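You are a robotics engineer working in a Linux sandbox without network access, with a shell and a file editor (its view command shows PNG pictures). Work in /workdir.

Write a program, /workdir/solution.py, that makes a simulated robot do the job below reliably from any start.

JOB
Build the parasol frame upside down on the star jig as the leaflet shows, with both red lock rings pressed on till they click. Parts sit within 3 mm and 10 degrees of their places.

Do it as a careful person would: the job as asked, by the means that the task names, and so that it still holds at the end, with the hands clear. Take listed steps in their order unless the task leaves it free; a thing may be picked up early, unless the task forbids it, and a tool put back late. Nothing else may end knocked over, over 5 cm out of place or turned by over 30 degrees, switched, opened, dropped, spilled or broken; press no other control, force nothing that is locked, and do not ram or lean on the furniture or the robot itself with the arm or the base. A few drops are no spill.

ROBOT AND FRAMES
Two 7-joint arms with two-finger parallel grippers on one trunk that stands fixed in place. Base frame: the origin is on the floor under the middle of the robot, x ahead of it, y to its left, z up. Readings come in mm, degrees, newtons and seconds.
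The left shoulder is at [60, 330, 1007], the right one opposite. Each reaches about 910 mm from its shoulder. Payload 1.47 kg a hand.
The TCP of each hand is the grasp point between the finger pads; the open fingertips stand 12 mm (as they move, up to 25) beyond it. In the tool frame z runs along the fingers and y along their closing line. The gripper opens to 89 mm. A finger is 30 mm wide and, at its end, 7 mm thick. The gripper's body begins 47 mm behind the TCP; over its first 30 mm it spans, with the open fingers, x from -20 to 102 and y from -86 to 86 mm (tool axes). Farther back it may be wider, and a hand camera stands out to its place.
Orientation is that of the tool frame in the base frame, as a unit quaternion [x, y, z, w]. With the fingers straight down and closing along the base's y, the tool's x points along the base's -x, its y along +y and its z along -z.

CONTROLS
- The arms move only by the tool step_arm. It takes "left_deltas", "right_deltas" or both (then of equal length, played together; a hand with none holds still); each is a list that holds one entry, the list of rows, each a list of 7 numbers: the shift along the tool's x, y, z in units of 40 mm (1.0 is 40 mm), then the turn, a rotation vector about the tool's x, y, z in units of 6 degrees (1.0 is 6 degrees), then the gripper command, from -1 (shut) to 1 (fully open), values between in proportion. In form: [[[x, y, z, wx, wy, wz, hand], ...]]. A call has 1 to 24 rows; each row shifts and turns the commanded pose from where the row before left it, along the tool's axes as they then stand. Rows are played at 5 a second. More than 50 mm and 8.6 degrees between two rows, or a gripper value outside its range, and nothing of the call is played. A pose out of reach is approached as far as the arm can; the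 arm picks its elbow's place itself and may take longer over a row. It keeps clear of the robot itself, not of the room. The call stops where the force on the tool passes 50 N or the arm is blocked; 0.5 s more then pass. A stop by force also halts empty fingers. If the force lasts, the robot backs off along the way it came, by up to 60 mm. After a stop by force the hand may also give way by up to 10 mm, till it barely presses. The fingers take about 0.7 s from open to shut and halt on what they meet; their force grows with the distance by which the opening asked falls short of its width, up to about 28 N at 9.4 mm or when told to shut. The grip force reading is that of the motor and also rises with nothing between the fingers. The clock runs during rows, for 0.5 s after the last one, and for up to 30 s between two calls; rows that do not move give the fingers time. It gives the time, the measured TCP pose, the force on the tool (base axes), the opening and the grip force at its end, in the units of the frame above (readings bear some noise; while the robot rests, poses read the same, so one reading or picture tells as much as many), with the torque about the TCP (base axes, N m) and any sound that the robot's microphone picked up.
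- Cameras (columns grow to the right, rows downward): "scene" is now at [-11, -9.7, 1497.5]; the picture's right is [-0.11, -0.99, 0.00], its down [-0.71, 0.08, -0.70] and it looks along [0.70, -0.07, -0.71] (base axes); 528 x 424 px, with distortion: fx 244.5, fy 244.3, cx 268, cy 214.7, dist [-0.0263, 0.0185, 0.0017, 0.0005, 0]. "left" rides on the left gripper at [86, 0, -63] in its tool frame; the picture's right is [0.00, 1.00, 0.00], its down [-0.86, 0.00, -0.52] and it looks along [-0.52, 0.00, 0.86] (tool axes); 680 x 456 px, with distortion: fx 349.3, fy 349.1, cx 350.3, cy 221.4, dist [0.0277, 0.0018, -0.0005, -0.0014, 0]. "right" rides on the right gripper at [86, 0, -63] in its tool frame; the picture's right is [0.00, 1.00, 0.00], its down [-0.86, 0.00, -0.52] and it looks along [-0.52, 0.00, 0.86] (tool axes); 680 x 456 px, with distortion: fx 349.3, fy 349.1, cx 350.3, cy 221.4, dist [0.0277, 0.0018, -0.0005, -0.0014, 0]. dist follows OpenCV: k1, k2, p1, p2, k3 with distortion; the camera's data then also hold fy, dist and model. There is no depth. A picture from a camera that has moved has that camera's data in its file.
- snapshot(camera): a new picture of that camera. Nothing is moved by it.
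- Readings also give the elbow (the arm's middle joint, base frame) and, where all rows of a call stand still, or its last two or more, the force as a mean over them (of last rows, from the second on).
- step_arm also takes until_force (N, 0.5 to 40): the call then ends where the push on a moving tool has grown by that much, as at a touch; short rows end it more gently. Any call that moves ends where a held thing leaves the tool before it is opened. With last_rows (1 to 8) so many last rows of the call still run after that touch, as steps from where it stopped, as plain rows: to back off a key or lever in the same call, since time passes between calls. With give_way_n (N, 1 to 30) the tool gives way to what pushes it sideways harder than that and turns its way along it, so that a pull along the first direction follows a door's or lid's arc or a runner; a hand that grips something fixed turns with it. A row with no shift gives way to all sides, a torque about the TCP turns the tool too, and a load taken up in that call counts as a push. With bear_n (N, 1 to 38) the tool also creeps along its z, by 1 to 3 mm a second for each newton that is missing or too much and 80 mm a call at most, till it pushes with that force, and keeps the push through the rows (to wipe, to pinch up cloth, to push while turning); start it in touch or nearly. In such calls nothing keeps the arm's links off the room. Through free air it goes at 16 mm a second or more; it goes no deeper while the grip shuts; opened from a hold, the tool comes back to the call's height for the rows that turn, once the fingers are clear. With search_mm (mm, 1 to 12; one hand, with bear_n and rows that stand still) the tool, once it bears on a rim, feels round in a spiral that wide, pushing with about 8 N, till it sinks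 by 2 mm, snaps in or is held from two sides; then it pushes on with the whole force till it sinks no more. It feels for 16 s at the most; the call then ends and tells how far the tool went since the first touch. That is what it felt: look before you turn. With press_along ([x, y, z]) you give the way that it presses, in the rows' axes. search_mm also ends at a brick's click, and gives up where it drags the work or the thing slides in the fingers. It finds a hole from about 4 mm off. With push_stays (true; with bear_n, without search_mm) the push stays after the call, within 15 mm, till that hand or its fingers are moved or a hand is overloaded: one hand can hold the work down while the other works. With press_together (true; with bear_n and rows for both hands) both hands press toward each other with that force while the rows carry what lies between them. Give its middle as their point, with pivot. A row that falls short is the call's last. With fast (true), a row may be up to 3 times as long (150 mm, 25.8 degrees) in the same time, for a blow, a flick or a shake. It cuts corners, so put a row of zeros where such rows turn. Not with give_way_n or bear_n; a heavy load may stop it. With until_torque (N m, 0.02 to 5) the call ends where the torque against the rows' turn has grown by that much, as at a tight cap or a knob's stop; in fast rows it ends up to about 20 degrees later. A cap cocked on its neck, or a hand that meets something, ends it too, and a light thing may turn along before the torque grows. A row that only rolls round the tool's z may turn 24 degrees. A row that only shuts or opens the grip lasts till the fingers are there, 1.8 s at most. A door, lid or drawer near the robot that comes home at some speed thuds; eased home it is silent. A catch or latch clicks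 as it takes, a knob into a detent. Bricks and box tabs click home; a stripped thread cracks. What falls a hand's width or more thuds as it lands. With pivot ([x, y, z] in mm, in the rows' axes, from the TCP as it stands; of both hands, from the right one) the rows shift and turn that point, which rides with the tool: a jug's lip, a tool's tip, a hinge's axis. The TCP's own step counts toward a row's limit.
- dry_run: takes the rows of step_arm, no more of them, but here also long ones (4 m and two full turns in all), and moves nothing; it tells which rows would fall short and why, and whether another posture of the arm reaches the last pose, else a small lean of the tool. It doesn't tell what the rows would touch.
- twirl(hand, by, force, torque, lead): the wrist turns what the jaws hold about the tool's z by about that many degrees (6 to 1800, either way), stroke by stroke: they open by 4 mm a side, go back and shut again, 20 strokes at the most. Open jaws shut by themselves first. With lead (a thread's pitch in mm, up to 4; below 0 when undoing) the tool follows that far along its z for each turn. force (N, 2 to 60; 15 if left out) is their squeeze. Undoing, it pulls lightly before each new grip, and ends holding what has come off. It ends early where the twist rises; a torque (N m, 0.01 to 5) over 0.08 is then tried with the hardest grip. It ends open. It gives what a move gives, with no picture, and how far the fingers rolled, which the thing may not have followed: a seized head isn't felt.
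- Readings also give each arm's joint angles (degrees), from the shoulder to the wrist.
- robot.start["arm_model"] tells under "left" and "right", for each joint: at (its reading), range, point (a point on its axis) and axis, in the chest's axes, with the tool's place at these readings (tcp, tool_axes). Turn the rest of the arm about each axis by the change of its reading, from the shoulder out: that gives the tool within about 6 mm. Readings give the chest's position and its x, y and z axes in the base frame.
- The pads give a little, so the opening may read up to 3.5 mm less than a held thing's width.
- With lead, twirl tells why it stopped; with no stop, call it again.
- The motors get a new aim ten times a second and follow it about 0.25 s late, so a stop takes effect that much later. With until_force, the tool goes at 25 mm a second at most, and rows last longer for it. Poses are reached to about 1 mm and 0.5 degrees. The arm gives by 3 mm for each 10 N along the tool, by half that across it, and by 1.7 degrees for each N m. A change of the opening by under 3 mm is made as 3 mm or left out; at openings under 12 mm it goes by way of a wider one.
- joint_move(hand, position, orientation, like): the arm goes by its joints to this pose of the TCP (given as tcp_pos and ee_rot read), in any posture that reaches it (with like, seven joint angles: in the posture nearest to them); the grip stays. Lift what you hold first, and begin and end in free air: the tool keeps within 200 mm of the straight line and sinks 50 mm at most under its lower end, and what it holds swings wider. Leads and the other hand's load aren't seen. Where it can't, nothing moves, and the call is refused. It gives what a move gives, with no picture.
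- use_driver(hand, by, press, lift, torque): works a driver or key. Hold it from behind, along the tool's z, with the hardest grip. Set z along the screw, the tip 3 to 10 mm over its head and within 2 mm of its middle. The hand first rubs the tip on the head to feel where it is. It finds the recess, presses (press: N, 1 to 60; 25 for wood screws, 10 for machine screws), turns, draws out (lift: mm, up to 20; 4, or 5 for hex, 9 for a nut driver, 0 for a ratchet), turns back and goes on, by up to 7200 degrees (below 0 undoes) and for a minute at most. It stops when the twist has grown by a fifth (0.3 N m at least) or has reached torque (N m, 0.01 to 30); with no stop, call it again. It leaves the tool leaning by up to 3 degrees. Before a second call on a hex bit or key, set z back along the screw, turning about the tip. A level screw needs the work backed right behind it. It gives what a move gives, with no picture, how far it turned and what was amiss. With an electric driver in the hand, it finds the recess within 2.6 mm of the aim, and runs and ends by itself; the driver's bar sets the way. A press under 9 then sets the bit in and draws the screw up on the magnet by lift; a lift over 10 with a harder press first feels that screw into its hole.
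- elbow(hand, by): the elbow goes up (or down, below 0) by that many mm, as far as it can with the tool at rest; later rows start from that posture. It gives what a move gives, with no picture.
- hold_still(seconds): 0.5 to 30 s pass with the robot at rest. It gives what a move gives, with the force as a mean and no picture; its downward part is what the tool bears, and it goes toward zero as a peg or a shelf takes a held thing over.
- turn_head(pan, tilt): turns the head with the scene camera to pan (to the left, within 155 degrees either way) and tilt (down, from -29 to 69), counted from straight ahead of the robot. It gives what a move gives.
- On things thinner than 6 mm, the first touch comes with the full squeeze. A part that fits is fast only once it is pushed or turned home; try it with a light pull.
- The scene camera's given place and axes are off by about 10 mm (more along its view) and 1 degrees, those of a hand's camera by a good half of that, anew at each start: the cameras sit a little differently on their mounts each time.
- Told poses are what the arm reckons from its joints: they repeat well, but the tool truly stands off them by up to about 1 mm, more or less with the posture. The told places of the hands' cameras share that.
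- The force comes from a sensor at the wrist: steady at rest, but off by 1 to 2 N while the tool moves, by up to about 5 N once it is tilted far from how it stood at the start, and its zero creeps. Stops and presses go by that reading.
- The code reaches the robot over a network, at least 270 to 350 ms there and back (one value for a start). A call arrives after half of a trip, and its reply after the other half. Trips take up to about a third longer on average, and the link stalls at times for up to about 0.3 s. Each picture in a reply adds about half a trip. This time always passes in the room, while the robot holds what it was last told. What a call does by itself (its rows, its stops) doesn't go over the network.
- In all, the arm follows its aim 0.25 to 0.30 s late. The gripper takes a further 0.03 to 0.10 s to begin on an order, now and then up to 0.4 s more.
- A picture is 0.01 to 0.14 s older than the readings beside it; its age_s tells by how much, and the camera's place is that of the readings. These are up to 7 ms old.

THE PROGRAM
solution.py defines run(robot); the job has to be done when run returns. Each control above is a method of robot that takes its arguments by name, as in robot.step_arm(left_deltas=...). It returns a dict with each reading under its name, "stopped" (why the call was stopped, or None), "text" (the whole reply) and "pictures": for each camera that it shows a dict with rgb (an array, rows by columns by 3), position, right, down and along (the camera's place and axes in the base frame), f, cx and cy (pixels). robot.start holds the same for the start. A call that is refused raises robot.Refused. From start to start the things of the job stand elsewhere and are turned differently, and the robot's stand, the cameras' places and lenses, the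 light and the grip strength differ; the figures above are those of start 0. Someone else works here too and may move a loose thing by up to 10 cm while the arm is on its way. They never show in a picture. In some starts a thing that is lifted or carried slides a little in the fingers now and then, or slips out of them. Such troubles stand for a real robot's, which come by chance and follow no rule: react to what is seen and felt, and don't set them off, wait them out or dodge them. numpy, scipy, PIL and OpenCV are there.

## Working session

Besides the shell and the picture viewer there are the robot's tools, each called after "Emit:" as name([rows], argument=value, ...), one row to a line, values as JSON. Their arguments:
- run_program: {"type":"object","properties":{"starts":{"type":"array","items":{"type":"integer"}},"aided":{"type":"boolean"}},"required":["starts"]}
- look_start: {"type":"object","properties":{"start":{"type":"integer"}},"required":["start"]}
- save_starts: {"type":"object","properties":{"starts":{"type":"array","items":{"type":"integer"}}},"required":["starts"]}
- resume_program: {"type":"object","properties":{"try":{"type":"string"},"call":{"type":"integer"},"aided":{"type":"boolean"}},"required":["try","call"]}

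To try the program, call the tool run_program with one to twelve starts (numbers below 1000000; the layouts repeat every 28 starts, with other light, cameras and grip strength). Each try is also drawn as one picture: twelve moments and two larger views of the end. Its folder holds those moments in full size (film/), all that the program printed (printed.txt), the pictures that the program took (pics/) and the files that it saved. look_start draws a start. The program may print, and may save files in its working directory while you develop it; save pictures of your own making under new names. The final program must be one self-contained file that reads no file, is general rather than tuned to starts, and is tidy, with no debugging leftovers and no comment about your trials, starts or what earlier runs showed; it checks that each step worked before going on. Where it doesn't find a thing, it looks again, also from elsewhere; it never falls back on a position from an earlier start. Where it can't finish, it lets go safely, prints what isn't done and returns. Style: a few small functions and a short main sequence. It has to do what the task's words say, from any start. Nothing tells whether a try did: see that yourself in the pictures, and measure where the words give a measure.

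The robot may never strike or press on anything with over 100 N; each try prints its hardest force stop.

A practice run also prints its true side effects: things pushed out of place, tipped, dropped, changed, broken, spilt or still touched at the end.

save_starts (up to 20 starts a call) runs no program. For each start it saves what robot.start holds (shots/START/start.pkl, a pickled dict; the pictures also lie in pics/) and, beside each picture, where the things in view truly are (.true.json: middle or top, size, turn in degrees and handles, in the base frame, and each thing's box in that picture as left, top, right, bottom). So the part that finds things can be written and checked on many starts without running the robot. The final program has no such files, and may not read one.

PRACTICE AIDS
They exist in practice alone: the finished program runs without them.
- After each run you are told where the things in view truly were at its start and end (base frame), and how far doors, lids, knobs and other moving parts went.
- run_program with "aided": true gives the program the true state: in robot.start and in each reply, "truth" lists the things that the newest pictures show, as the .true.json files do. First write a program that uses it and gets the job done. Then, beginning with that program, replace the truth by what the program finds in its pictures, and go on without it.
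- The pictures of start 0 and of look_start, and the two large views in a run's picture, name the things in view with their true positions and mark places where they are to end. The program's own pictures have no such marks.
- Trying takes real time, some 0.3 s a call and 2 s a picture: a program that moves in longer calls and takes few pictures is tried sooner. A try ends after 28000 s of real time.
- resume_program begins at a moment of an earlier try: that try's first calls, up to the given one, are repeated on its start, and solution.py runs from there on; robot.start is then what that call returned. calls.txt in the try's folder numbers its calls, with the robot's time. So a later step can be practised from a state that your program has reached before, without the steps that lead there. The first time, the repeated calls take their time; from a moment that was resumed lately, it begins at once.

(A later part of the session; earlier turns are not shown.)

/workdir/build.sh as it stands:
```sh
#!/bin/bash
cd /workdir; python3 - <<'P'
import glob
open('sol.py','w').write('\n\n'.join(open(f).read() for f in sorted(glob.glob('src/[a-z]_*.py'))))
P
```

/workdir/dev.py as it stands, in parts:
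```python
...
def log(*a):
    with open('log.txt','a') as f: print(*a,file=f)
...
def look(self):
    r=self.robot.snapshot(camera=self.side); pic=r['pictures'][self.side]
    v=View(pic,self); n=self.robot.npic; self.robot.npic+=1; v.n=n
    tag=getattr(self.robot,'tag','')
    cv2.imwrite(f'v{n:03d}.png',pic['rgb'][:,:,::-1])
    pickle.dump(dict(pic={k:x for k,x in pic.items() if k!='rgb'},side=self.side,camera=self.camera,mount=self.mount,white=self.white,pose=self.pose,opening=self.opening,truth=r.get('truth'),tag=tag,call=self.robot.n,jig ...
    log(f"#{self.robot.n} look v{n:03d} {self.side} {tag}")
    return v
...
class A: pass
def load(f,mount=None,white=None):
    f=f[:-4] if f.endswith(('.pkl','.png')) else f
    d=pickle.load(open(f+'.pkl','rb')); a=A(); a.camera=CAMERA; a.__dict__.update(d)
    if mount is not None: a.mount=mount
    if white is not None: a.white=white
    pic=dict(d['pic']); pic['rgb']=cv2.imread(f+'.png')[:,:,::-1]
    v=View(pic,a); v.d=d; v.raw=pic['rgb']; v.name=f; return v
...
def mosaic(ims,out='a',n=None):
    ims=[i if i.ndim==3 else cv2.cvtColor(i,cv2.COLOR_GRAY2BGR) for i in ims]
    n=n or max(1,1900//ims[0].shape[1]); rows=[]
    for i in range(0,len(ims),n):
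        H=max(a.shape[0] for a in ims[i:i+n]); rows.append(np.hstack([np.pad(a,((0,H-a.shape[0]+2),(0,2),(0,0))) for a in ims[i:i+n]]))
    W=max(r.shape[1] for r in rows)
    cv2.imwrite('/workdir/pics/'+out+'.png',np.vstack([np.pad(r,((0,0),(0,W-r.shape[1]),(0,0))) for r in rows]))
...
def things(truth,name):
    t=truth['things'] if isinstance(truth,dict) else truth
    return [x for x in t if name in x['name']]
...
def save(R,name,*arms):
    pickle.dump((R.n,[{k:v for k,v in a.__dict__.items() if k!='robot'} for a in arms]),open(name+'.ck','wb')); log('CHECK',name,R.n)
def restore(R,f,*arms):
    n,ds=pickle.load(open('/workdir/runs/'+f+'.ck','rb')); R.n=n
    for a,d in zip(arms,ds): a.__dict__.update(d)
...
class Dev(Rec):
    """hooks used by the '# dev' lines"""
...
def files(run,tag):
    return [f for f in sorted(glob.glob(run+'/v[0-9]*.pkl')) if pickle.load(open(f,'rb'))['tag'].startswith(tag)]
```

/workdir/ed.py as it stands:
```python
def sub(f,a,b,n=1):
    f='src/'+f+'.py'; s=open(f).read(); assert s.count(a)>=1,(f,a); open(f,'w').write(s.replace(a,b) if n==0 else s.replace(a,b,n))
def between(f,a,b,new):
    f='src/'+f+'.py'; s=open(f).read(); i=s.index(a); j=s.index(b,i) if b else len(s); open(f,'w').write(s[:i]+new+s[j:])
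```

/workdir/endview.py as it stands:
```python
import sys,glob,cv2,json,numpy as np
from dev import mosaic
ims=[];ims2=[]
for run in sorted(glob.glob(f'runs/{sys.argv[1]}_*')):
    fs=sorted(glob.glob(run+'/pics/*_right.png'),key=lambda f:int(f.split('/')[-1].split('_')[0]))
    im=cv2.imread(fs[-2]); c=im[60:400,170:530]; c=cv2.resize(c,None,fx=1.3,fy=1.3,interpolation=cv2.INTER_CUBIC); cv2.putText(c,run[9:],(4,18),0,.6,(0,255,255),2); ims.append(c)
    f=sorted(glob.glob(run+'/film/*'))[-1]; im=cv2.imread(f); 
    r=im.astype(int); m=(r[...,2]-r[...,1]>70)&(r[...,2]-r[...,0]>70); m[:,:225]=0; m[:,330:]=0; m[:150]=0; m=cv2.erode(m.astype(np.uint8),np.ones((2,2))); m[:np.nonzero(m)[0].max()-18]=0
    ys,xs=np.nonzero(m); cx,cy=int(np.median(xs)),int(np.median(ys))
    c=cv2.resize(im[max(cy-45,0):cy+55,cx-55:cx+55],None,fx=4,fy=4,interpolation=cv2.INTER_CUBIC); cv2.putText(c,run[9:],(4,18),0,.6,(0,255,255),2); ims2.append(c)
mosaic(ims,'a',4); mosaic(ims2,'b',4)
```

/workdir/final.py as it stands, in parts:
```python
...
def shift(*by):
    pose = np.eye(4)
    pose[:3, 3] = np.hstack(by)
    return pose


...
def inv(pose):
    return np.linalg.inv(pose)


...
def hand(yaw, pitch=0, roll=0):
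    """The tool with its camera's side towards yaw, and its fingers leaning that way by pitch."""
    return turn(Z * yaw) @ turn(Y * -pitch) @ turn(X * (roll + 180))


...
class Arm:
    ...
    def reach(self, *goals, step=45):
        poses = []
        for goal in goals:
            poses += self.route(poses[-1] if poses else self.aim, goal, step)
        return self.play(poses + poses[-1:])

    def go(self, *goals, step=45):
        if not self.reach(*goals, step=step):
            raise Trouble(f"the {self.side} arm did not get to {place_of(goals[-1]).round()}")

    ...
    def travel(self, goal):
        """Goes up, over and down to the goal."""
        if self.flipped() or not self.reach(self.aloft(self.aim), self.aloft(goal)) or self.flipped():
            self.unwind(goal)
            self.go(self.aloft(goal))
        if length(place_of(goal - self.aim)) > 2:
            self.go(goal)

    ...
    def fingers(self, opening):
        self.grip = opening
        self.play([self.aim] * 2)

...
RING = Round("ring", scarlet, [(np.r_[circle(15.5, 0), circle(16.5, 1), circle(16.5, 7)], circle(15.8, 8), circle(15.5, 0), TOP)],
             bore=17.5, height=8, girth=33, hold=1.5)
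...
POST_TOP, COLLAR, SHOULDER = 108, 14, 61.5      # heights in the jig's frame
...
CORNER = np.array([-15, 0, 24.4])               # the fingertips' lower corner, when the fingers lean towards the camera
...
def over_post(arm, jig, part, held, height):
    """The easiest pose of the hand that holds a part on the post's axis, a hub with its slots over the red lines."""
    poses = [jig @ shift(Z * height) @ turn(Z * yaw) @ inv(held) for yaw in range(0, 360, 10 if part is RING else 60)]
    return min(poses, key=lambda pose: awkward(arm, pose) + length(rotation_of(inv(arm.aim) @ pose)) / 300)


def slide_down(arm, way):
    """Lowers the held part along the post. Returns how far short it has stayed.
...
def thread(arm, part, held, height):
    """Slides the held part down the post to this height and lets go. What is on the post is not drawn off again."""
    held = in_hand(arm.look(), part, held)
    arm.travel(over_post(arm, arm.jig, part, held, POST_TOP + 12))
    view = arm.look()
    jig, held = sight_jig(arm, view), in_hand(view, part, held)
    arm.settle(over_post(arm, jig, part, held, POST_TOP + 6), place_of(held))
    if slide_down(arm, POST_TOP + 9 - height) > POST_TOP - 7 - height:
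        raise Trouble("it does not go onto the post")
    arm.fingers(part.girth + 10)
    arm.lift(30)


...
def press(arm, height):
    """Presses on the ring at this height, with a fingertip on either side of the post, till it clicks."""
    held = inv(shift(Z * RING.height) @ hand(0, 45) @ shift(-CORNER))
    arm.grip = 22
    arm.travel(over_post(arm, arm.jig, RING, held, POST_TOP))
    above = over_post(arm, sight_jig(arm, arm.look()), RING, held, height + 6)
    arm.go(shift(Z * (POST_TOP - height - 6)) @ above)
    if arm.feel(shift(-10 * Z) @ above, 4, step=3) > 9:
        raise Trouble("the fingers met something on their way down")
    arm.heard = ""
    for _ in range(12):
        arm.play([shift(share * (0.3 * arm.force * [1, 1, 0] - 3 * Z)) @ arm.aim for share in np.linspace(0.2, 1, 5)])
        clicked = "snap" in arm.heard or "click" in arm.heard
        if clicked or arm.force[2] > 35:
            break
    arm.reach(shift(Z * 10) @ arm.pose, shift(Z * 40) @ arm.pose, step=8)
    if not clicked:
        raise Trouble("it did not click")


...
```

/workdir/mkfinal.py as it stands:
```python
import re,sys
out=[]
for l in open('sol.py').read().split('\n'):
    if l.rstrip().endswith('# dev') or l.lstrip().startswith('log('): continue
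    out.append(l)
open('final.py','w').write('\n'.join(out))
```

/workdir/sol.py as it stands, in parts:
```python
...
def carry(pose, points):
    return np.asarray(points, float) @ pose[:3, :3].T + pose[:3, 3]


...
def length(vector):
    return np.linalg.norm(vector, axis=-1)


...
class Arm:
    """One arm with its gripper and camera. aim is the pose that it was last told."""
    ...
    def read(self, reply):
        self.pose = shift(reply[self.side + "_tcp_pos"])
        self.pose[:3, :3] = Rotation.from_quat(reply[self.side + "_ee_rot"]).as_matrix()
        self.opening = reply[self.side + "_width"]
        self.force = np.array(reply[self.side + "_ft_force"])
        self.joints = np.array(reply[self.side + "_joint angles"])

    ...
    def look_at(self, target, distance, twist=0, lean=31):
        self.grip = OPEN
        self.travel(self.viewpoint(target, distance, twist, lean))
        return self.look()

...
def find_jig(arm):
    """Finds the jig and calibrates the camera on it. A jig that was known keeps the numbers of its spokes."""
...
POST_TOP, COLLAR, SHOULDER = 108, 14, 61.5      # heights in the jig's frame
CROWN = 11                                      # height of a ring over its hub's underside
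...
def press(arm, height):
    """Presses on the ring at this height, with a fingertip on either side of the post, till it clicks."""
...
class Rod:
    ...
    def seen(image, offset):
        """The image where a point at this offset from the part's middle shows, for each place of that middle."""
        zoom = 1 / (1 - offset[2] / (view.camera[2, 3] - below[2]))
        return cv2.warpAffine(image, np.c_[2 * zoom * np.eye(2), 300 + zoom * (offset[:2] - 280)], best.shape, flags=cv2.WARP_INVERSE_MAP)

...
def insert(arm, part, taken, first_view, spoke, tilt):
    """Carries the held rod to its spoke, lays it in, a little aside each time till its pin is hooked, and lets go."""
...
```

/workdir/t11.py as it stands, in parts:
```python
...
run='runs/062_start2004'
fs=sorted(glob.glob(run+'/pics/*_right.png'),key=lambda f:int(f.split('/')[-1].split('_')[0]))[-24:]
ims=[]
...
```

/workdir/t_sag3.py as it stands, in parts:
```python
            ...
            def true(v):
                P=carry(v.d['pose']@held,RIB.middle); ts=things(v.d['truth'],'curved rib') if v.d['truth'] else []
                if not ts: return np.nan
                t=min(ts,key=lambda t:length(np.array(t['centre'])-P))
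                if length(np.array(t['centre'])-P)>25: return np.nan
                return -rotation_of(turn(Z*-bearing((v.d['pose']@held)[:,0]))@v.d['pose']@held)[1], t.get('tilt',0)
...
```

View /workdir/pics/a.png

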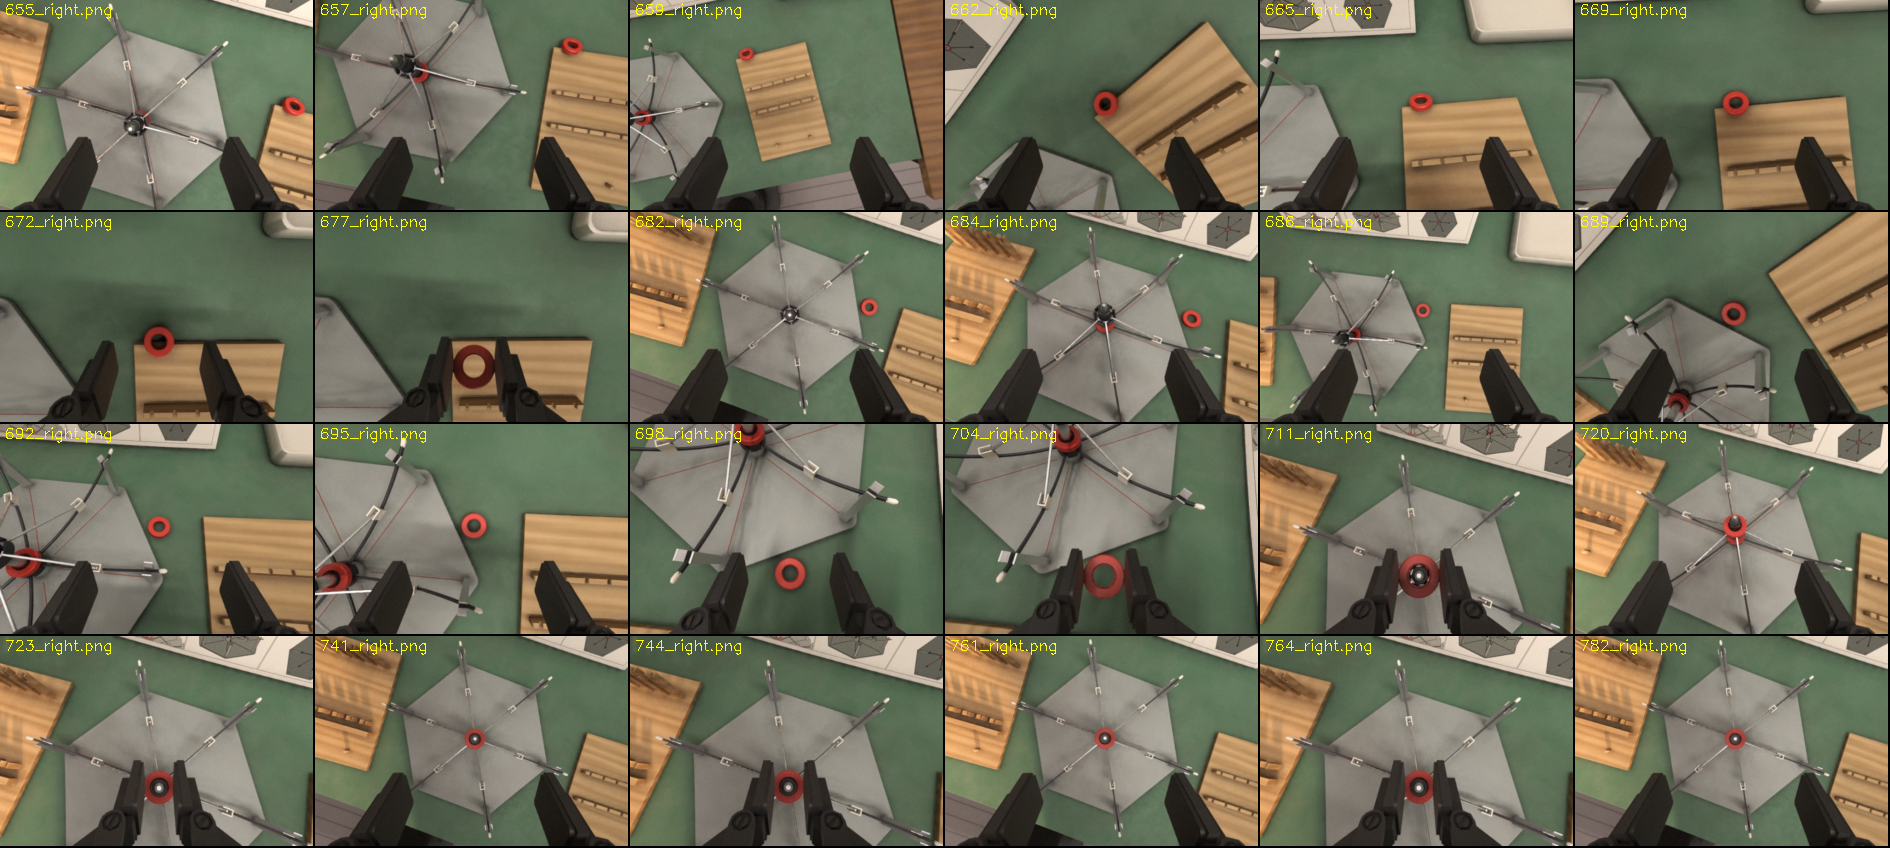

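View /workdir/pics/b.png

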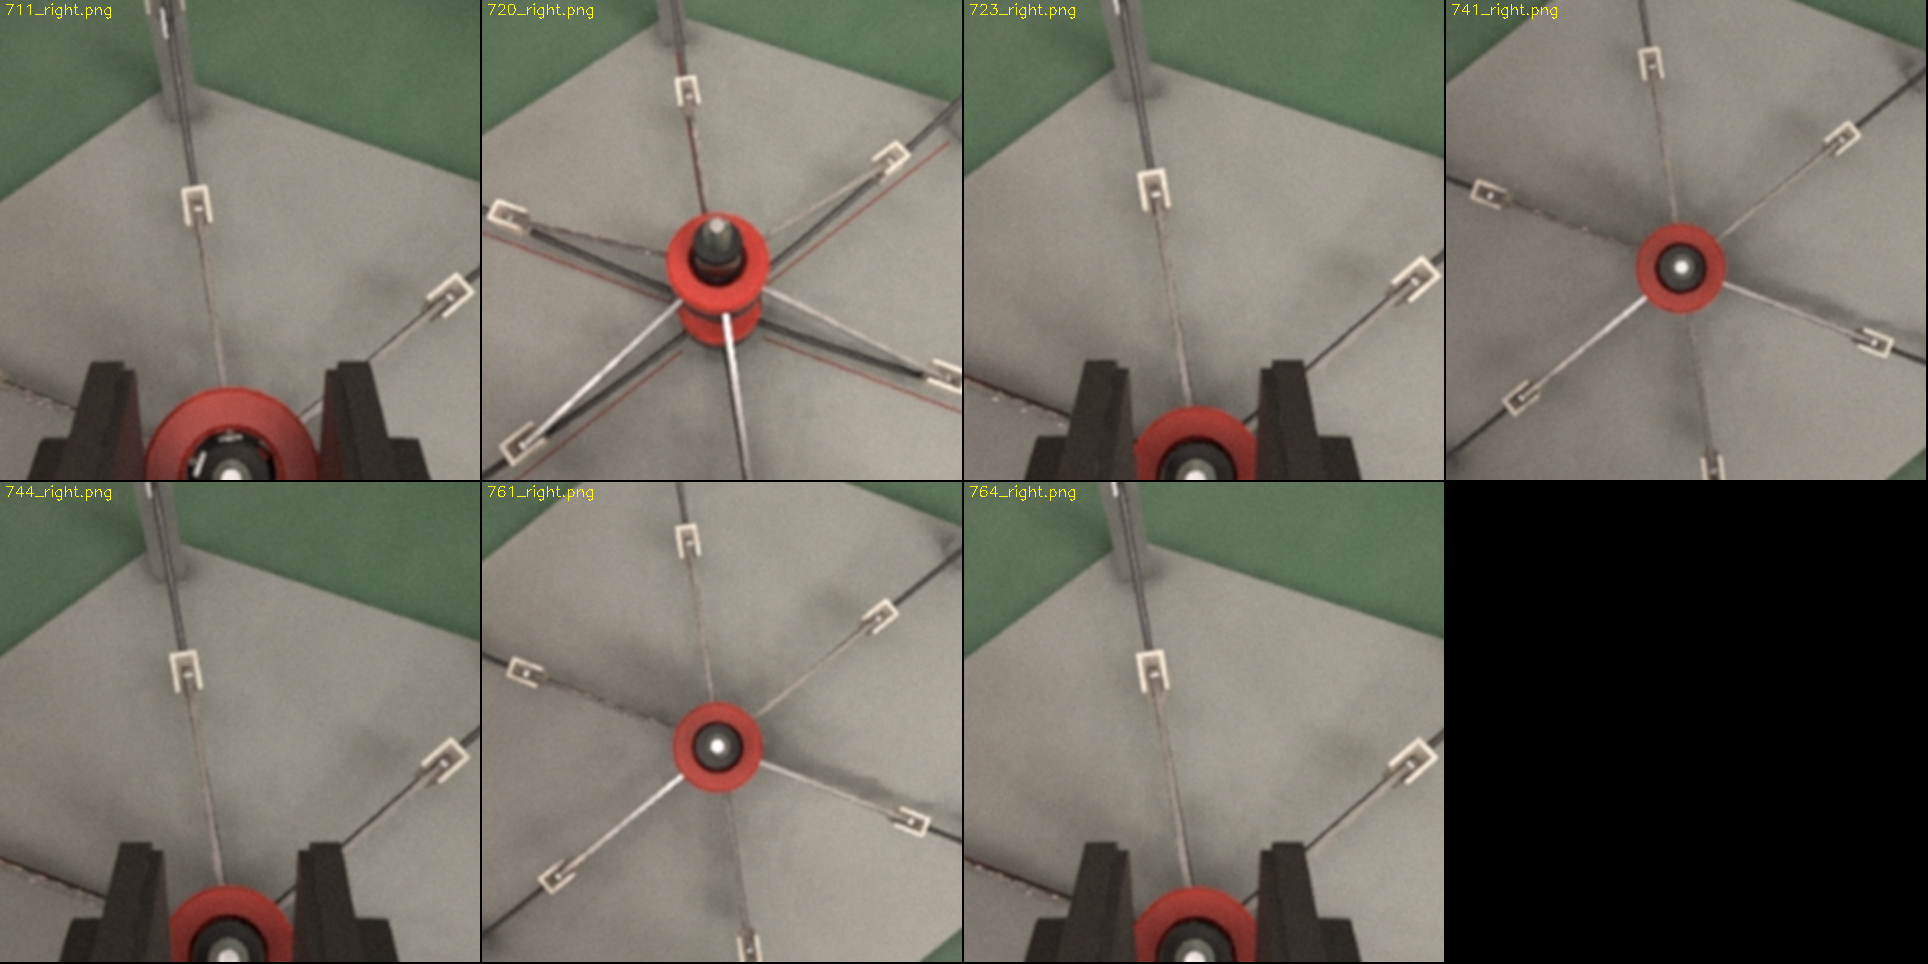

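```bash
cd /workdir; grep -h "RES ring" runs/0[3-5]*/log.txt | sed 's/hubs.*//' | awk '{print $3,$4,$5,$(NF-3),$(NF-2),$(NF-1),$NF}' | sed 's/\[(\[//' | sort | uniq -c | sort -rn | awk '{$2="";$3="";$4="";print}' | sort | uniq -c | sort -rn | head -8; grep -l "snap False" runs/*/log.txt; cat > t12.py <<'E'
from dev import *
ims=[]
def pics(run): return sorted(glob.glob(run+'/pics/*_right.png'),key=lambda f:int(f.split('/')[-1].split('_')[0]))
def ring(f,half=45):
    im=cv2.imread(f); r=im.astype(int); m=((r[...,2]>1.7*r[...,1])&(r[...,2]>50)).astype(np.uint8)
    n,l,st,c=cv2.connectedComponentsWithStats(cv2.morphologyEx(m,cv2.MORPH_OPEN,np.ones((3,3)))); i=1+st[1:,4].argmax(); x,y=c[i]
    o=cv2.getRectSubPix(im,(2*half,2*half),(x,y)); o=cv2.resize(o,(310,310),interpolation=cv2.INTER_CUBIC); o=(255*(o/255)**.7).astype(np.uint8)
    cv2.putText(o,f.split('/')[1][9:]+' '+f.split('/')[-1][:3],(4,14),0,.5,(0,255,255),1); return o
R='runs/062_start2004/pics/'
ims+=[ring(R+f'{n}_right.png',h) for n,h in((644,55),(677,55),(704,55),(711,55),(720,45),(695,35))]
for s in(2092,2090):
    fs=pics(f'runs/062_start{s}'); ims+=[ring(fs[i],h) for i,h in((-4,55),(-3,55),(-2,45))]
ims+=[ring(R+f'{n}_right.png',h) for n,h in((630,35),(634,35),(638,35),(662,35),(665,35),(692,35))]
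mosaic(ims,'a',6)
E
python3 t12.py; python3 -c "
import json;t=json.load(open('shots/2004/pics/000_right.true.json'));t=t['things'] if isinstance(t,dict) else t
print([x for x in t if 'ring' in x['name']][:1])"; ls pics | head -50
```

```text
      1 3    27.0, 0, [772.0, 780.0])]
      1 2    63.0, 0, [772.0, 780.0])]
      1 2    27.0, 0, [771.0, 779.0])]
      1 2    26.0, 0, [771.0, 779.0])]
      1 2    173.0, 0, [771.0, 779.0])]
      1 2    172.0, 0, [772.0, 780.0])]
      1 2    130.0, 0, [772.0, 780.0])]
      1 2    -27.0, 0, [772.0, 780.0])]
runs/024_start10/log.txt
runs/044_start71/log.txt
[{'name': 'red lock ring', 'centre': [461.0, 113.0, 749.0], 'size': [33.0, 33.0, 8.0], 'yaw': -66.0, 'tilt': 20, 'foot_top_z': [738.0, 760.0], 'box': [620, 138, 655, 167]}]
a.png
b.png
c.png
d.png
leaf0.png
leaf1.png
m0.png
m1.png
m2.png
```

View /workdir/pics/a.png

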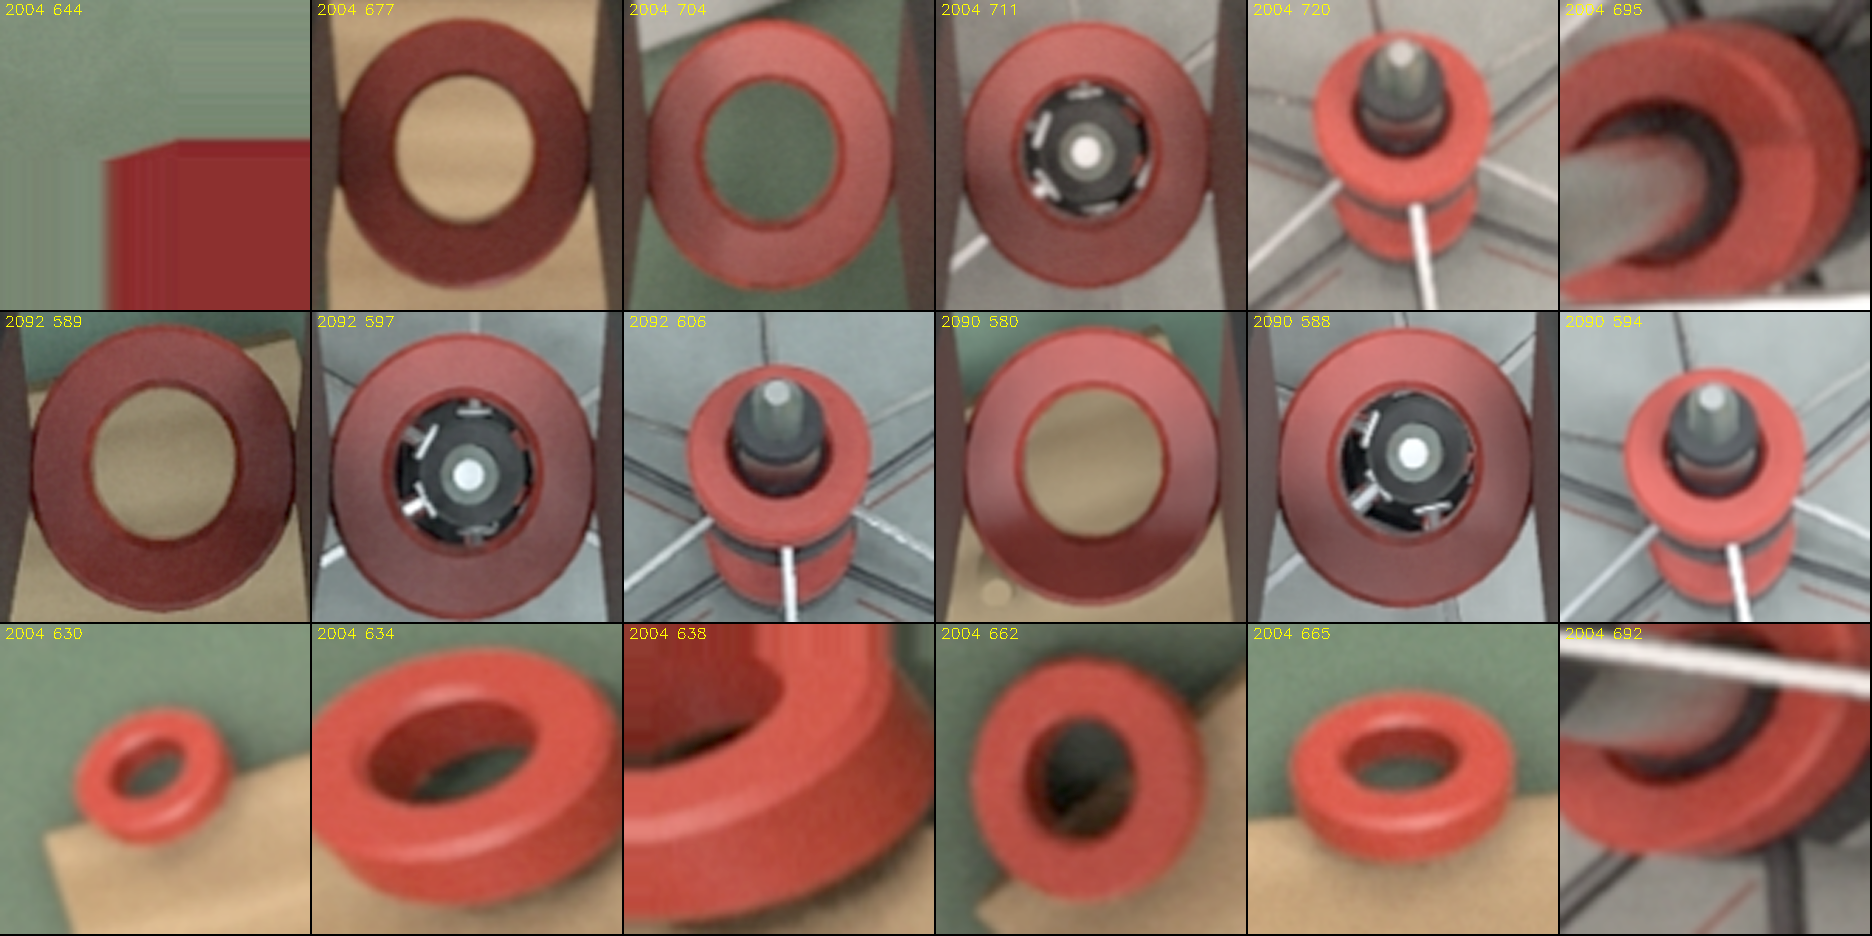

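```bash
cd /workdir; for r in 024_start10 044_start71; do echo == $r; grep -n "ring\|snap\|thud" runs/$r/log.txt | cut -c1-200 | tail -32; done; cat > t13.py <<'E'
from dev import *
for run in sorted(glob.glob('runs/0[2-5]*')):
    fs=sorted(glob.glob(run+'/v[0-9]*.pkl')); seen=set()
    if not os.path.exists(run+'/log.txt') or 'ring' not in open(run+'/log.txt').read(): continue
    for f in fs:
        d=pickle.load(open(f,'rb'))
        if d.get('truth') and ('ring' in d['tag'] or 'press' in d['tag']):
            for t in things(d['truth'],'lock ring'):
                if t.get('tilt',0)>60: seen.add((d['tag'],t['tilt'],t['centre'][2]))
    if seen: print(run,sorted(seen)[:8],[l.strip() for l in open(run+'/log.txt') if l.startswith('snap')])
E
python3 t13.py
```

```text
== 024_start10
260:#203 look v039 left find ring
263:#206 look v040 left find ring
266:#209 look v041 left find ring
270:#212 look v042 left pre ring
276:#217 look v043 left inhand ring
279:#220 look v044 left inhand ring
290:snap True
295:#234 look v045 left after ring
297:RES ring True True [([665.0, -65.0, 775.0], -180.0, 0, [771.0, 779.0])]
308:CHECK ring 244
529:#410 look v081 right find ring
532:#413 look v082 right find ring
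535:#416 look v083 right find ring
539:#419 look v084 right pre ring
545:#424 look v085 right inhand ring
548:#427 look v086 right inhand ring
563:snap False
567:#444 look v087 right after ring
569:RES ring True False [([666.0, -65.0, 775.0], 174.0, 0, [771.0, 779.0])]
== 044_start71
304:#233 look v055 left find ring
307:#236 look v056 left find ring
310:#239 look v057 left find ring
314:#242 look v058 left pre ring
320:#247 look v059 left inhand ring
326:#252 look v060 left inhand ring
336:#260 look v061 left after ring
338:RES ring on the notch [([566.0, 35.0, 776.0], -161.0, 0, [772.0, 780.0])] hubs [0]
348:#270 step_arm left n=5  t=553.8 [557.6, 39.7, 806.8] F [-3.2, 1.5, 16.9] w 21.9 gf 0.1 j [59, 35, -38, 135, -29, -36, 38]  ['heard: snap']
349:snap True [-3.2  1.5 16.9]
645:#493 look v119 right find ring
648:#496 look v120 right find ring
651:#499 look v121 right find ring
655:#502 look v122 right pre ring
661:#507 look v123 right inhand ring
668:#513 look v124 right inhand ring
677:#520 look v125 right after ring
679:RES ring on the runner [([566.0, 35.0, 775.0], -161.0, 0, [771.0, 779.0])] hubs [0, 3]
689:#530 step_arm right n=5  t=1072.5 [558.6, 31.7, 854.5] F [-2.2, -2.2, 18.4] w 22.8 gf 1.4 j [-1, 31, 32, 111, -129, 3, 109]  ['heard: snap']
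690:snap True [-2.2 -2.2 18.4]
692:TROUBLE lock ring the right arm did not get to [559.  32. 894.]
712:snap False [-2.2 -1.6 36.1]
714:TROUBLE lock ring the right arm did not get to [559.  31. 894.]
735:snap False [-3.3 -2.3 37.5]
737:TROUBLE lock ring it did not click
```

```bash
cd /workdir; cat > solution.py <<'E'
import sys; sys.path.insert(0,'/workdir')
from dev import *
def run(robot):
    R=Dev(robot); L,A=Arm(R,'left'),Arm(R,'right')
    def show(t):
        r=robot.snapshot(camera='right'); log(t,[(x['name'],x['centre'],x.get('tilt'),x['yaw'],x['foot_top_z']) for x in things(r['truth'],'') if any(n in x['name'] for n in('ring','runner','silver'))])
    try:
        log(robot.start['text']); show('before')
        find_jig(A); save(R,'cal',L,A)
        A.look_at(carry(A.jig,Z*72),150,0,60); show('close')
        try: press(A,SHOULDER+CROWN)
        except Trouble as e: log(e)
        A.look_at(carry(A.jig,Z*72),150,0,60); show('after')
    except Exception: log(traceback.format_exc())
E
```

```text
(no output)
```

Emit:
resume_program(try="062_start2004", call=660, aided=true)

```text
start 2004: the program ran to its end; ended at 1394 s after 37 calls; force stops 0; side effects: none; picture: runs/063_start2004/film.png
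truly, at the start (base frame, mm): star jig middle [615.0, -115.0, 797.0], turned -90.0 degrees; wide notch middle [484.0, 228.0, 759.0], turned -49.0 degrees; wide runner middle [458.0, -493.0, 762.0], turned -152.0 degrees; curved rib middle [618.0, 230.0, 785.0], turned 5.0 degrees; silver stretcher middle [606.0, -351.0, 761.0], turned 3.0 degrees; curved rib middle [620.0, 204.0, 785.0], turned 5.0 degrees; silver stretcher middle [608.0, -377.0, 761.0], turned 3.0 degrees; curved rib middle [622.0, 179.0, 785.0], turned 5.0 degrees; silver stretcher middle [609.0, -403.0, 761.0], turned 3.0 degrees; curved rib middle [624.0, 153.0, 785.0], turned 5.0 degrees; silver stretcher middle [611.0, -429.0, 761.0], turned 3.0 degrees; curved rib middle [626.0, 127.0, 785.0], turned 5.0 degrees; silver stretcher middle [612.0, -455.0, 761.0], turned 3.0 degrees; curved rib middle [629.0, 101.0, 785.0], turned 5.0 degrees; silver stretcher middle [614.0, -481.0, 761.0], turned 3.0 degrees; red lock ring middle [461.0, 113.0, 749.0], turned -66.0 degrees
truly, at the end (base frame, mm): star jig middle [615.0, -114.0, 797.0], turned -90.0 degrees; wide notch middle [615.0, -114.0, 770.0], turned -150.0 degrees; wide runner middle [615.0, -114.0, 826.0], turned 30.0 degrees; curved rib middle [689.0, -157.0, 792.0], turned -30.0 degrees; silver stretcher middle [658.0, -91.0, 800.0], turned 30.0 degrees; curved rib middle [615.0, -200.0, 792.0], turned -90.0 degrees; silver stretcher middle [615.0, -66.0, 800.0], turned 91.0 degrees; curved rib middle [542.0, -157.0, 792.0], turned -150.0 degrees; silver stretcher middle [573.0, -90.0, 800.0], turned 150.0 degrees; curved rib middle [542.0, -72.0, 792.0], turned 150.0 degrees; silver stretcher middle [573.0, -139.0, 800.0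], turned -150.0 degrees; curved rib middle [615.0, -29.0, 792.0], turned 90.0 degrees; silver stretcher middle [615.0, -163.0, 800.0], turned -90.0 degrees; curved rib middle [689.0, -72.0, 792.0], turned 30.0 degrees; silver stretcher middle [657.0, -139.0, 800.0], turned -30.0 degrees; red lock ring middle [615.0, -114.0, 775.0], turned -117.0 degrees
```

```bash
cd /workdir; cp solution.py exp1.py; cp old/final_057.py solution.py; cut -c1-900 $(ls -td runs/*/ | head -1)log.txt | grep -v "^#[0-9]* look" | cut -c1-700
```

```text
taken
before [('wide runner', [615.0, -115.0, 826.0], 0, 30.0, [808.0, 844.0]), ('silver stretcher', [657.0, -91.0, 800.0], 21, 30.0, [783.0, 817.0]), ('silver stretcher', [615.0, -66.0, 800.0], 21, 90.0, [783.0, 817.0]), ('silver stretcher', [573.0, -91.0, 800.0], 21, 150.0, [783.0, 817.0]), ('silver stretcher', [573.0, -139.0, 800.0], 21, -150.0, [783.0, 817.0]), ('silver stretcher', [615.0, -164.0, 800.0], 21, -90.0, [783.0, 817.0]), ('silver stretcher', [658.0, -139.0, 800.0], 21, -30.0, [783.0, 817.0]), ('red lock ring', [615.0, -114.0, 775.0], 0, -117.0, [771.0, 779.0])]
#1 step_arm right n=9  t=1325.7 [527.0, -22.4, 1076.7] F [1.0, 2.1, 0.9] w 88.8 gf 0.0 j [2, -7, 30, 118, 7, 38, -5]  
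#3 step_arm right n=17  t=1330.6 [615.6, -177.9, 929.5] F [0.8, 1.2, 0.7] w 88.8 gf 0.1 j [-2, 15, 18, 109, -5, 45, 72]  
#5 step_arm right n=16  t=1335.9 [527.0, -153.4, 925.1] F [1.3, 3.3, 1.5] w 88.8 gf 0.1 j [-84, -25, 91, 154, -39, -43, 55]  
#6 step_arm right n=5  t=1337.7 [527.3, -152.7, 857.4] F [1.5, 3.2, 1.9] w 88.8 gf 0.1 j [-102, -40, 113, 153, -28, -57, 55]  
#8 step_arm right n=7  t=1340.4 [527.8, -153.7, 995.0] F [1.2, 3.4, 1.4] w 88.8 gf 0.1 j [-54, -20, 56, 148, -63, -30, 72]  
#9 joint_move right n=0 {'hand': 'right', 'position': [651.9037421113292, -96.8971165623375, 995.0], 'like': [21.495457977328286, 0.0, 0.0, 100.0, 0.0, 70.0, 0.0], 'orientation': [0.9800645723384434, 0.18603082652573857, 0.0685327910424073, -0.013008542622161081]} t=1343.4 [651.8, -97.0, 995.2] F [0.9, 0.5, 0.7] w 88.8 gf 0.0 j [21, 26, 1, 80, 0, 66, 0]  
#10 step_arm right n=5  t=1345.2 [651.6, -96.8, 946.3] F [0.8, 0.8, 0.5] w 88.8 gf 0.0 j [21, 27, 1, 86, 0, 59, 0]  
#12 step_arm right n=15  t=1349.5 [569.6, -62.6, 929.4] F [0.9, 0.8, 0.9] w 88.8 gf 0.1 j [15, 14, 14, 109, -7, 45, -64]  
fingers [ 2.  0. -4.]
cal [ 1.38  0.53 -5.15  0.37  0.06 -0.04] 669 123 [ 615.37 -114.98  746.02] [-0.05  0.31 -0.12]
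CHECK cal 13
#14 step_arm right n=17  t=1355.5 [553.6, -139.1, 925.0] F [1.2, 3.5, 1.7] w 88.8 gf 0.0 j [57, 13, -40, 153, -9, -43, 12]  
#15 step_arm right n=5  t=1357.3 [553.6, -139.3, 853.7] F [1.4, 3.6, 1.6] w 88.8 gf 0.1 j [53, 31, -36, 149, -10, -57, 21]  
close [('wide runner', [615.0, -115.0, 826.0], 0, 30.0, [808.0, 844.0]), ('silver stretcher', [657.0, -91.0, 800.0], 21, 30.0, [783.0, 817.0]), ('silver stretcher', [615.0, -66.0, 800.0], 21, 90.0, [783.0, 817.0]), ('silver stretcher', [573.0, -91.0, 800.0], 21, 150.0, [783.0, 817.0]), ('silver stretcher', [573.0, -139.0, 800.0], 21, -150.0, [783.0, 817.0]), ('silver stretcher', [615.0, -164.0, 800.0], 21, -90.0, [783.0, 817.0]), ('silver stretcher', [658.0, -139.0, 800.0], 21, -30.0, [783.0, 817.0]), ('red lock ring', [615.0, -114.0, 775.0], 0, -117.0, [771.0, 779.0])]
#17 step_arm right n=10  t=1361.1 [608.8, -117.0, 925.3] F [1.0, 2.8, 1.1] w 21.4 gf 0.1 j [33, 11, -18, 133, -33, -11, 31]  
#18 step_arm right n=4  t=1362.7 [608.9, -117.5, 889.7] F [1.0, 2.7, 1.1] w 21.4 gf 0.1 j [40, 17, -26, 134, -29, -17, 30]  
#20 step_arm right n=4  t=1364.9 [608.0, -116.2, 890.1] F [1.1, 2.6, 1.4] w 21.4 gf 0.1 j [41, 17, -26, 134, -28, -17, 30]  
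#21 step_arm right n=14 {'until_force': 4} t=1368.8 [608.8, -116.6, 855.4] F [0.8, 2.9, 1.9] w 21.4 gf 0.6 j [42, 24, -28, 134, -25, -24, 28] stopped in row 14 (right hand): the force on the tool change 
#22 step_arm right n=5  t=1370.6 [609.0, -116.6, 855.2] F [0.3, 2.5, 6.0] w 21.4 gf 0.4 j [43, 24, -28, 134, -25, -24, 28]  
#23 step_arm right n=5  t=1372.4 [609.1, -116.5, 855.0] F [-3.3, 0.3, 11.2] w 21.4 gf 0.4 j [43, 24, -28, 134, -24, -24, 28]  
#24 step_arm right n=5  t=1374.2 [608.9, -116.2, 854.9] F [-1.8, 0.2, 14.3] w 22.1 gf 0.1 j [44, 24, -29, 134, -23, -24, 28]  
#25 step_arm right n=5  t=1376.1 [609.1, -116.2, 854.5] F [-3.6, -0.9, 19.1] w 22.1 gf 0.6 j [44, 24, -29, 135, -23, -25, 28]  
#26 step_arm right n=5  t=1377.9 [608.9, -116.3, 854.3] F [-3.5, -0.4, 22.5] w 22.4 gf 1.0 j [44, 25, -29, 135, -23, -25, 28]  
#27 step_arm right n=5  t=1379.7 [608.8, -116.3, 854.2] F [-3.4, -1.0, 26.3] w 22.4 gf 1.1 j [45, 25, -29, 135, -22, -26, 27]  
#28 step_arm right n=5  t=1381.6 [608.7, -116.2, 854.0] F [-4.1, -1.7, 30.4] w 22.4 gf 2.1 j [45, 25, -30, 135, -22, -26, 27]  
#29 step_arm right n=5  t=1383.4 [608.4, -116.4, 853.9] F [-3.3, -1.1, 33.3] w 22.8 gf 2.1 j [45, 25, -30, 135, -21, -27, 27]  
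#30 step_arm right n=5  t=1385.3 [608.3, -116.4, 853.7] F [-3.7, -1.3, 37.2] w 22.8 gf 2.5 j [46, 26, -30, 135, -21, -28, 27]  
snap False [-3.7 -1.3 37.2]
#31 step_arm right n=14  t=1388.9 [607.8, -115.9, 892.1] F [1.0, 3.0, 1.1] w 21.4 gf 0.0 j [46, 18, -30, 136, -21, -21, 25]  
it did not click
#32 step_arm right n=8  t=1391.3 [553.2, -138.7, 923.5] F [1.5, 3.6, 1.2] w 88.8 gf 0.1 j [59, 13, -41, 153, -8, -44, 12]  
#33 step_arm right n=5  t=1393.2 [553.2, -138.8, 852.0] F [1.2, 3.5, 1.6] w 88.8 gf 0.1 j [55, 32, -37, 149, -9, -57, 22]  
after [('wide runner', [615.0, -114.0, 826.0], 0, 30.0, [808.0, 844.0]), ('silver stretcher', [658.0, -91.0, 800.0], 21, 30.0, [783.0, 817.0]), ('silver stretcher', [615.0, -66.0, 800.0], 21, 91.0, [783.0, 817.0]), ('silver stretcher', [573.0, -90.0, 800.0], 21, 150.0, [783.0, 817.0]), ('silver stretcher', [573.0, -139.0, 800.0], 21, -150.0, [783.0, 817.0]), ('silver stretcher', [615.0, -163.0, 800.0], 21, -90.0, [783.0, 817.0]), ('silver stretcher', [657.0, -139.0, 800.0], 21, -30.0, [783.0, 817.0]), ('red lock ring', [615.0, -114.0, 775.0], 0, -117.0, [771.0, 779.0])]
```

```bash
cd /workdir; cat > solution.py <<'E'
import sys; sys.path.insert(0,'/workdir')
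from dev import *
def run(robot):
    R=Dev(robot); L,A=Arm(R,'left'),Arm(R,'right')
    def show(t):
        r=robot.snapshot(camera='right'); log(t,[(x['name'],x['centre'],x['foot_top_z']) for x in things(r['truth'],'') if any(n in x['name'] for n in('ring','runner'))])
    try:
        restore(R,'063_start2004/cal',L,A); A.read(robot.start); A.aim=A.pose
        held=inv(shift(Z*5)@hand(0,45)@shift(-CORNER)); g=over_post(A,A.jig,RING,held,SHOULDER+CROWN-0.5)
        A.grip=42; A.travel(shift(Z*15)@g); A.go(g,step=5); A.fingers(0); show('shut')
        A.reach(shift(Z*8)@g,step=2); show('lifted')
    except Exception: log(traceback.format_exc())
E
cat > /tmp/e.py <<'E'
from ed import *
sub('c_take','''    arm.heard = ""
    for _ in range(12):''','''    for _ in range(12):''')
sub('c_take','''    if slide_down(arm, POST_TOP + 9 - height)''','''    arm.heard = ""      # a ring may click as soon as it is laid on
    if slide_down(arm, POST_TOP + 9 - height)''')
E
PYTHONPATH=. python3 /tmp/e.py; ./build.sh; python3 mkfinal.py; diff old/final_057.py final.py; grep -h -o "\['[^]]*\]$" runs/05[1-6]*/log.txt | sort | uniq -c | sort -rn | head
```

```text
878a879
>     arm.heard = ""      # a ring may click as soon as it is laid on
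960d960
<     arm.heard = ""
     46 ['heard: snap']
      3 ['heard: thud']
```

Emit:
resume_program(try="062_start2004", call=660, aided=true)

```text
start 2004: the program ran to its end; ended at 1334 s after 7 calls; force stops 0; side effects: par ring1 is still touched; picture: runs/064_start2004/film.png
truly, at the start (base frame, mm): star jig middle [615.0, -115.0, 797.0], turned -90.0 degrees; wide notch middle [484.0, 228.0, 759.0], turned -49.0 degrees; wide runner middle [458.0, -493.0, 762.0], turned -152.0 degrees; curved rib middle [618.0, 230.0, 785.0], turned 5.0 degrees; silver stretcher middle [606.0, -351.0, 761.0], turned 3.0 degrees; curved rib middle [620.0, 204.0, 785.0], turned 5.0 degrees; silver stretcher middle [608.0, -377.0, 761.0], turned 3.0 degrees; curved rib middle [622.0, 179.0, 785.0], turned 5.0 degrees; silver stretcher middle [609.0, -403.0, 761.0], turned 3.0 degrees; curved rib middle [624.0, 153.0, 785.0], turned 5.0 degrees; silver stretcher middle [611.0, -429.0, 761.0], turned 3.0 degrees; curved rib middle [626.0, 127.0, 785.0], turned 5.0 degrees; silver stretcher middle [612.0, -455.0, 761.0], turned 3.0 degrees; curved rib middle [629.0, 101.0, 785.0], turned 5.0 degrees; silver stretcher middle [614.0, -481.0, 761.0], turned 3.0 degrees; red lock ring middle [461.0, 113.0, 749.0], turned -66.0 degrees
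truly, at the end (base frame, mm): star jig middle [615.0, -115.0, 797.0], turned -90.0 degrees; wide runner middle [615.0, -115.0, 826.0], turned 30.0 degrees; curved rib middle [690.0, -157.0, 793.0], turned -30.0 degrees; silver stretcher middle [657.0, -91.0, 800.0], turned 30.0 degrees; curved rib middle [615.0, -200.0, 793.0], turned -90.0 degrees; silver stretcher middle [615.0, -66.0, 800.0], turned 90.0 degrees; curved rib middle [542.0, -157.0, 792.0], turned -150.0 degrees; silver stretcher middle [573.0, -91.0, 800.0], turned 150.0 degrees; curved rib middle [541.0, -72.0, 792.0], turned 150.0 degrees; silver stretcher middle [573.0, -139.0, 800.0], turned -150.0 degrees; curved rib middle [615.0, -29.0, 792.0], turned 90.0 degrees; silver stretcher middle [615.0, -164.0, 800.0], turned -90.0 degrees; curved rib middle [689.0, -72.0, 792.0], turned 30.0 degrees; silver stretcher middle [658.0, -139.0, 800.0], turned -30.0 degrees; red lock ring middle [615.0, -115.0, 775.0], turned -117.0 degrees; red lock ring middle [615.0, -115.0, 831.0], turned 79.0 degrees
```

```bash
cd /workdir; cp solution.py exp2.py; cp old/final_057.py solution.py; cut -c1-260 $(ls -td runs/*/ | head -1)log.txt; python3 endview.py 062
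```

```text
#14 step_arm right n=6  t=1325.1 [609.1, -116.4, 925.4] F [0.8, 3.3, 1.3] w 41.6 gf 0.1 j [24, 10, -2, 135, 4, -10, -3]  
#15 step_arm right n=5  t=1326.9 [609.2, -117.0, 866.1] F [1.1, 2.6, 1.4] w 41.6 gf 0.2 j [22, 19, 0, 136, 3, -20, -2]  
#16 step_arm right n=7  t=1329.2 [609.3, -117.1, 851.1] F [0.9, 2.5, 1.4] w 41.6 gf 0.0 j [21, 22, 0, 136, 3, -22, -2]  
#17 step_arm right n=2  t=1330.6 [609.2, -117.0, 850.6] F [1.1, 2.7, 1.3] w 32.3 gf 25.0 j [21, 22, 0, 135, 3, -22, -2]  
shut [('wide runner', [615.0, -115.0, 826.0], [808.0, 844.0]), ('red lock ring', [615.0, -114.0, 775.0], [771.0, 779.0]), ('red lock ring', [615.0, -115.0, 823.0], [819.0, 827.0])]
#18 step_arm right n=8  t=1333.5 [609.4, -117.2, 858.7] F [1.2, 2.6, 1.1] w 32.3 gf 25.4 j [22, 21, 0, 136, 3, -21, -2]  
lifted [('wide runner', [615.0, -115.0, 826.0], [808.0, 844.0]), ('red lock ring', [615.0, -115.0, 775.0], [771.0, 779.0]), ('red lock ring', [615.0, -115.0, 831.0], [827.0, 836.0])]
```

```bash
cd /workdir; ls runs/064_start2004 runs/064_start2004/pics; cat > solution.py <<'E'
import sys; sys.path.insert(0,'/workdir')
from dev import *
def run(robot):
    R=Dev(robot); L,A=Arm(R,'left'),Arm(R,'right')
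    try:
        restore(R,'063_start2004/cal',L,A); A.read(robot.start); A.aim=A.pose
        held=inv(shift(Z*5)@hand(0,45)@shift(-CORNER)); g=over_post(A,A.jig,RING,held,SHOULDER+CROWN-0.5)
        A.grip=42; A.travel(shift(Z*15)@g); log(things(A.look().d['truth'],'ring') if 0 else things(robot.snapshot(camera='right')['truth'],'ring'))
        A.go(g,step=5); log(things(robot.snapshot(camera='right')['truth'],'ring'))
    except Exception: log(traceback.format_exc())
E
python3 - <<'E'
from dev import *
import collections
c=collections.Counter()
for run in sorted(glob.glob('runs/05[16]*')):
    for f in files(run,'after ring')+files(run,'press'):
        d=pickle.load(open(f,'rb'))
        for t in things(d['truth'],'lock ring'):
            if length(np.array(t['centre'][:2])-d['jig'][:2,3])<5: c[(d['tag'],d['side'],t['centre'][2],t['tilt'])]+=1
print(sorted(c.items()))
E
grep -h "RES ring on\|RES locking" runs/04[4-9]*/log.txt | awk '{print $5,$8}' | sort | uniq -c | head
```

```text
runs/064_start2004:
calls.txt
film
film.png
log.txt
pics
printed.txt
solution.py

runs/064_start2004/pics:
720_right.json
720_right.png
725_right.json
725_right.png
727_right.json
727_right.png
[(('after ring', 'left', 776.0, 0), 22), (('after ring', 'left', 779.0, 13), 1), (('after ring', 'right', 775.0, 0), 23), (('press', 'left', 776.0, 0), 22), (('press', 'left', 779.0, 13), 1), (('press', 'right', 775.0, 0), 23)]
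      4 notch 776.0],
      4 runner 775.0],
```

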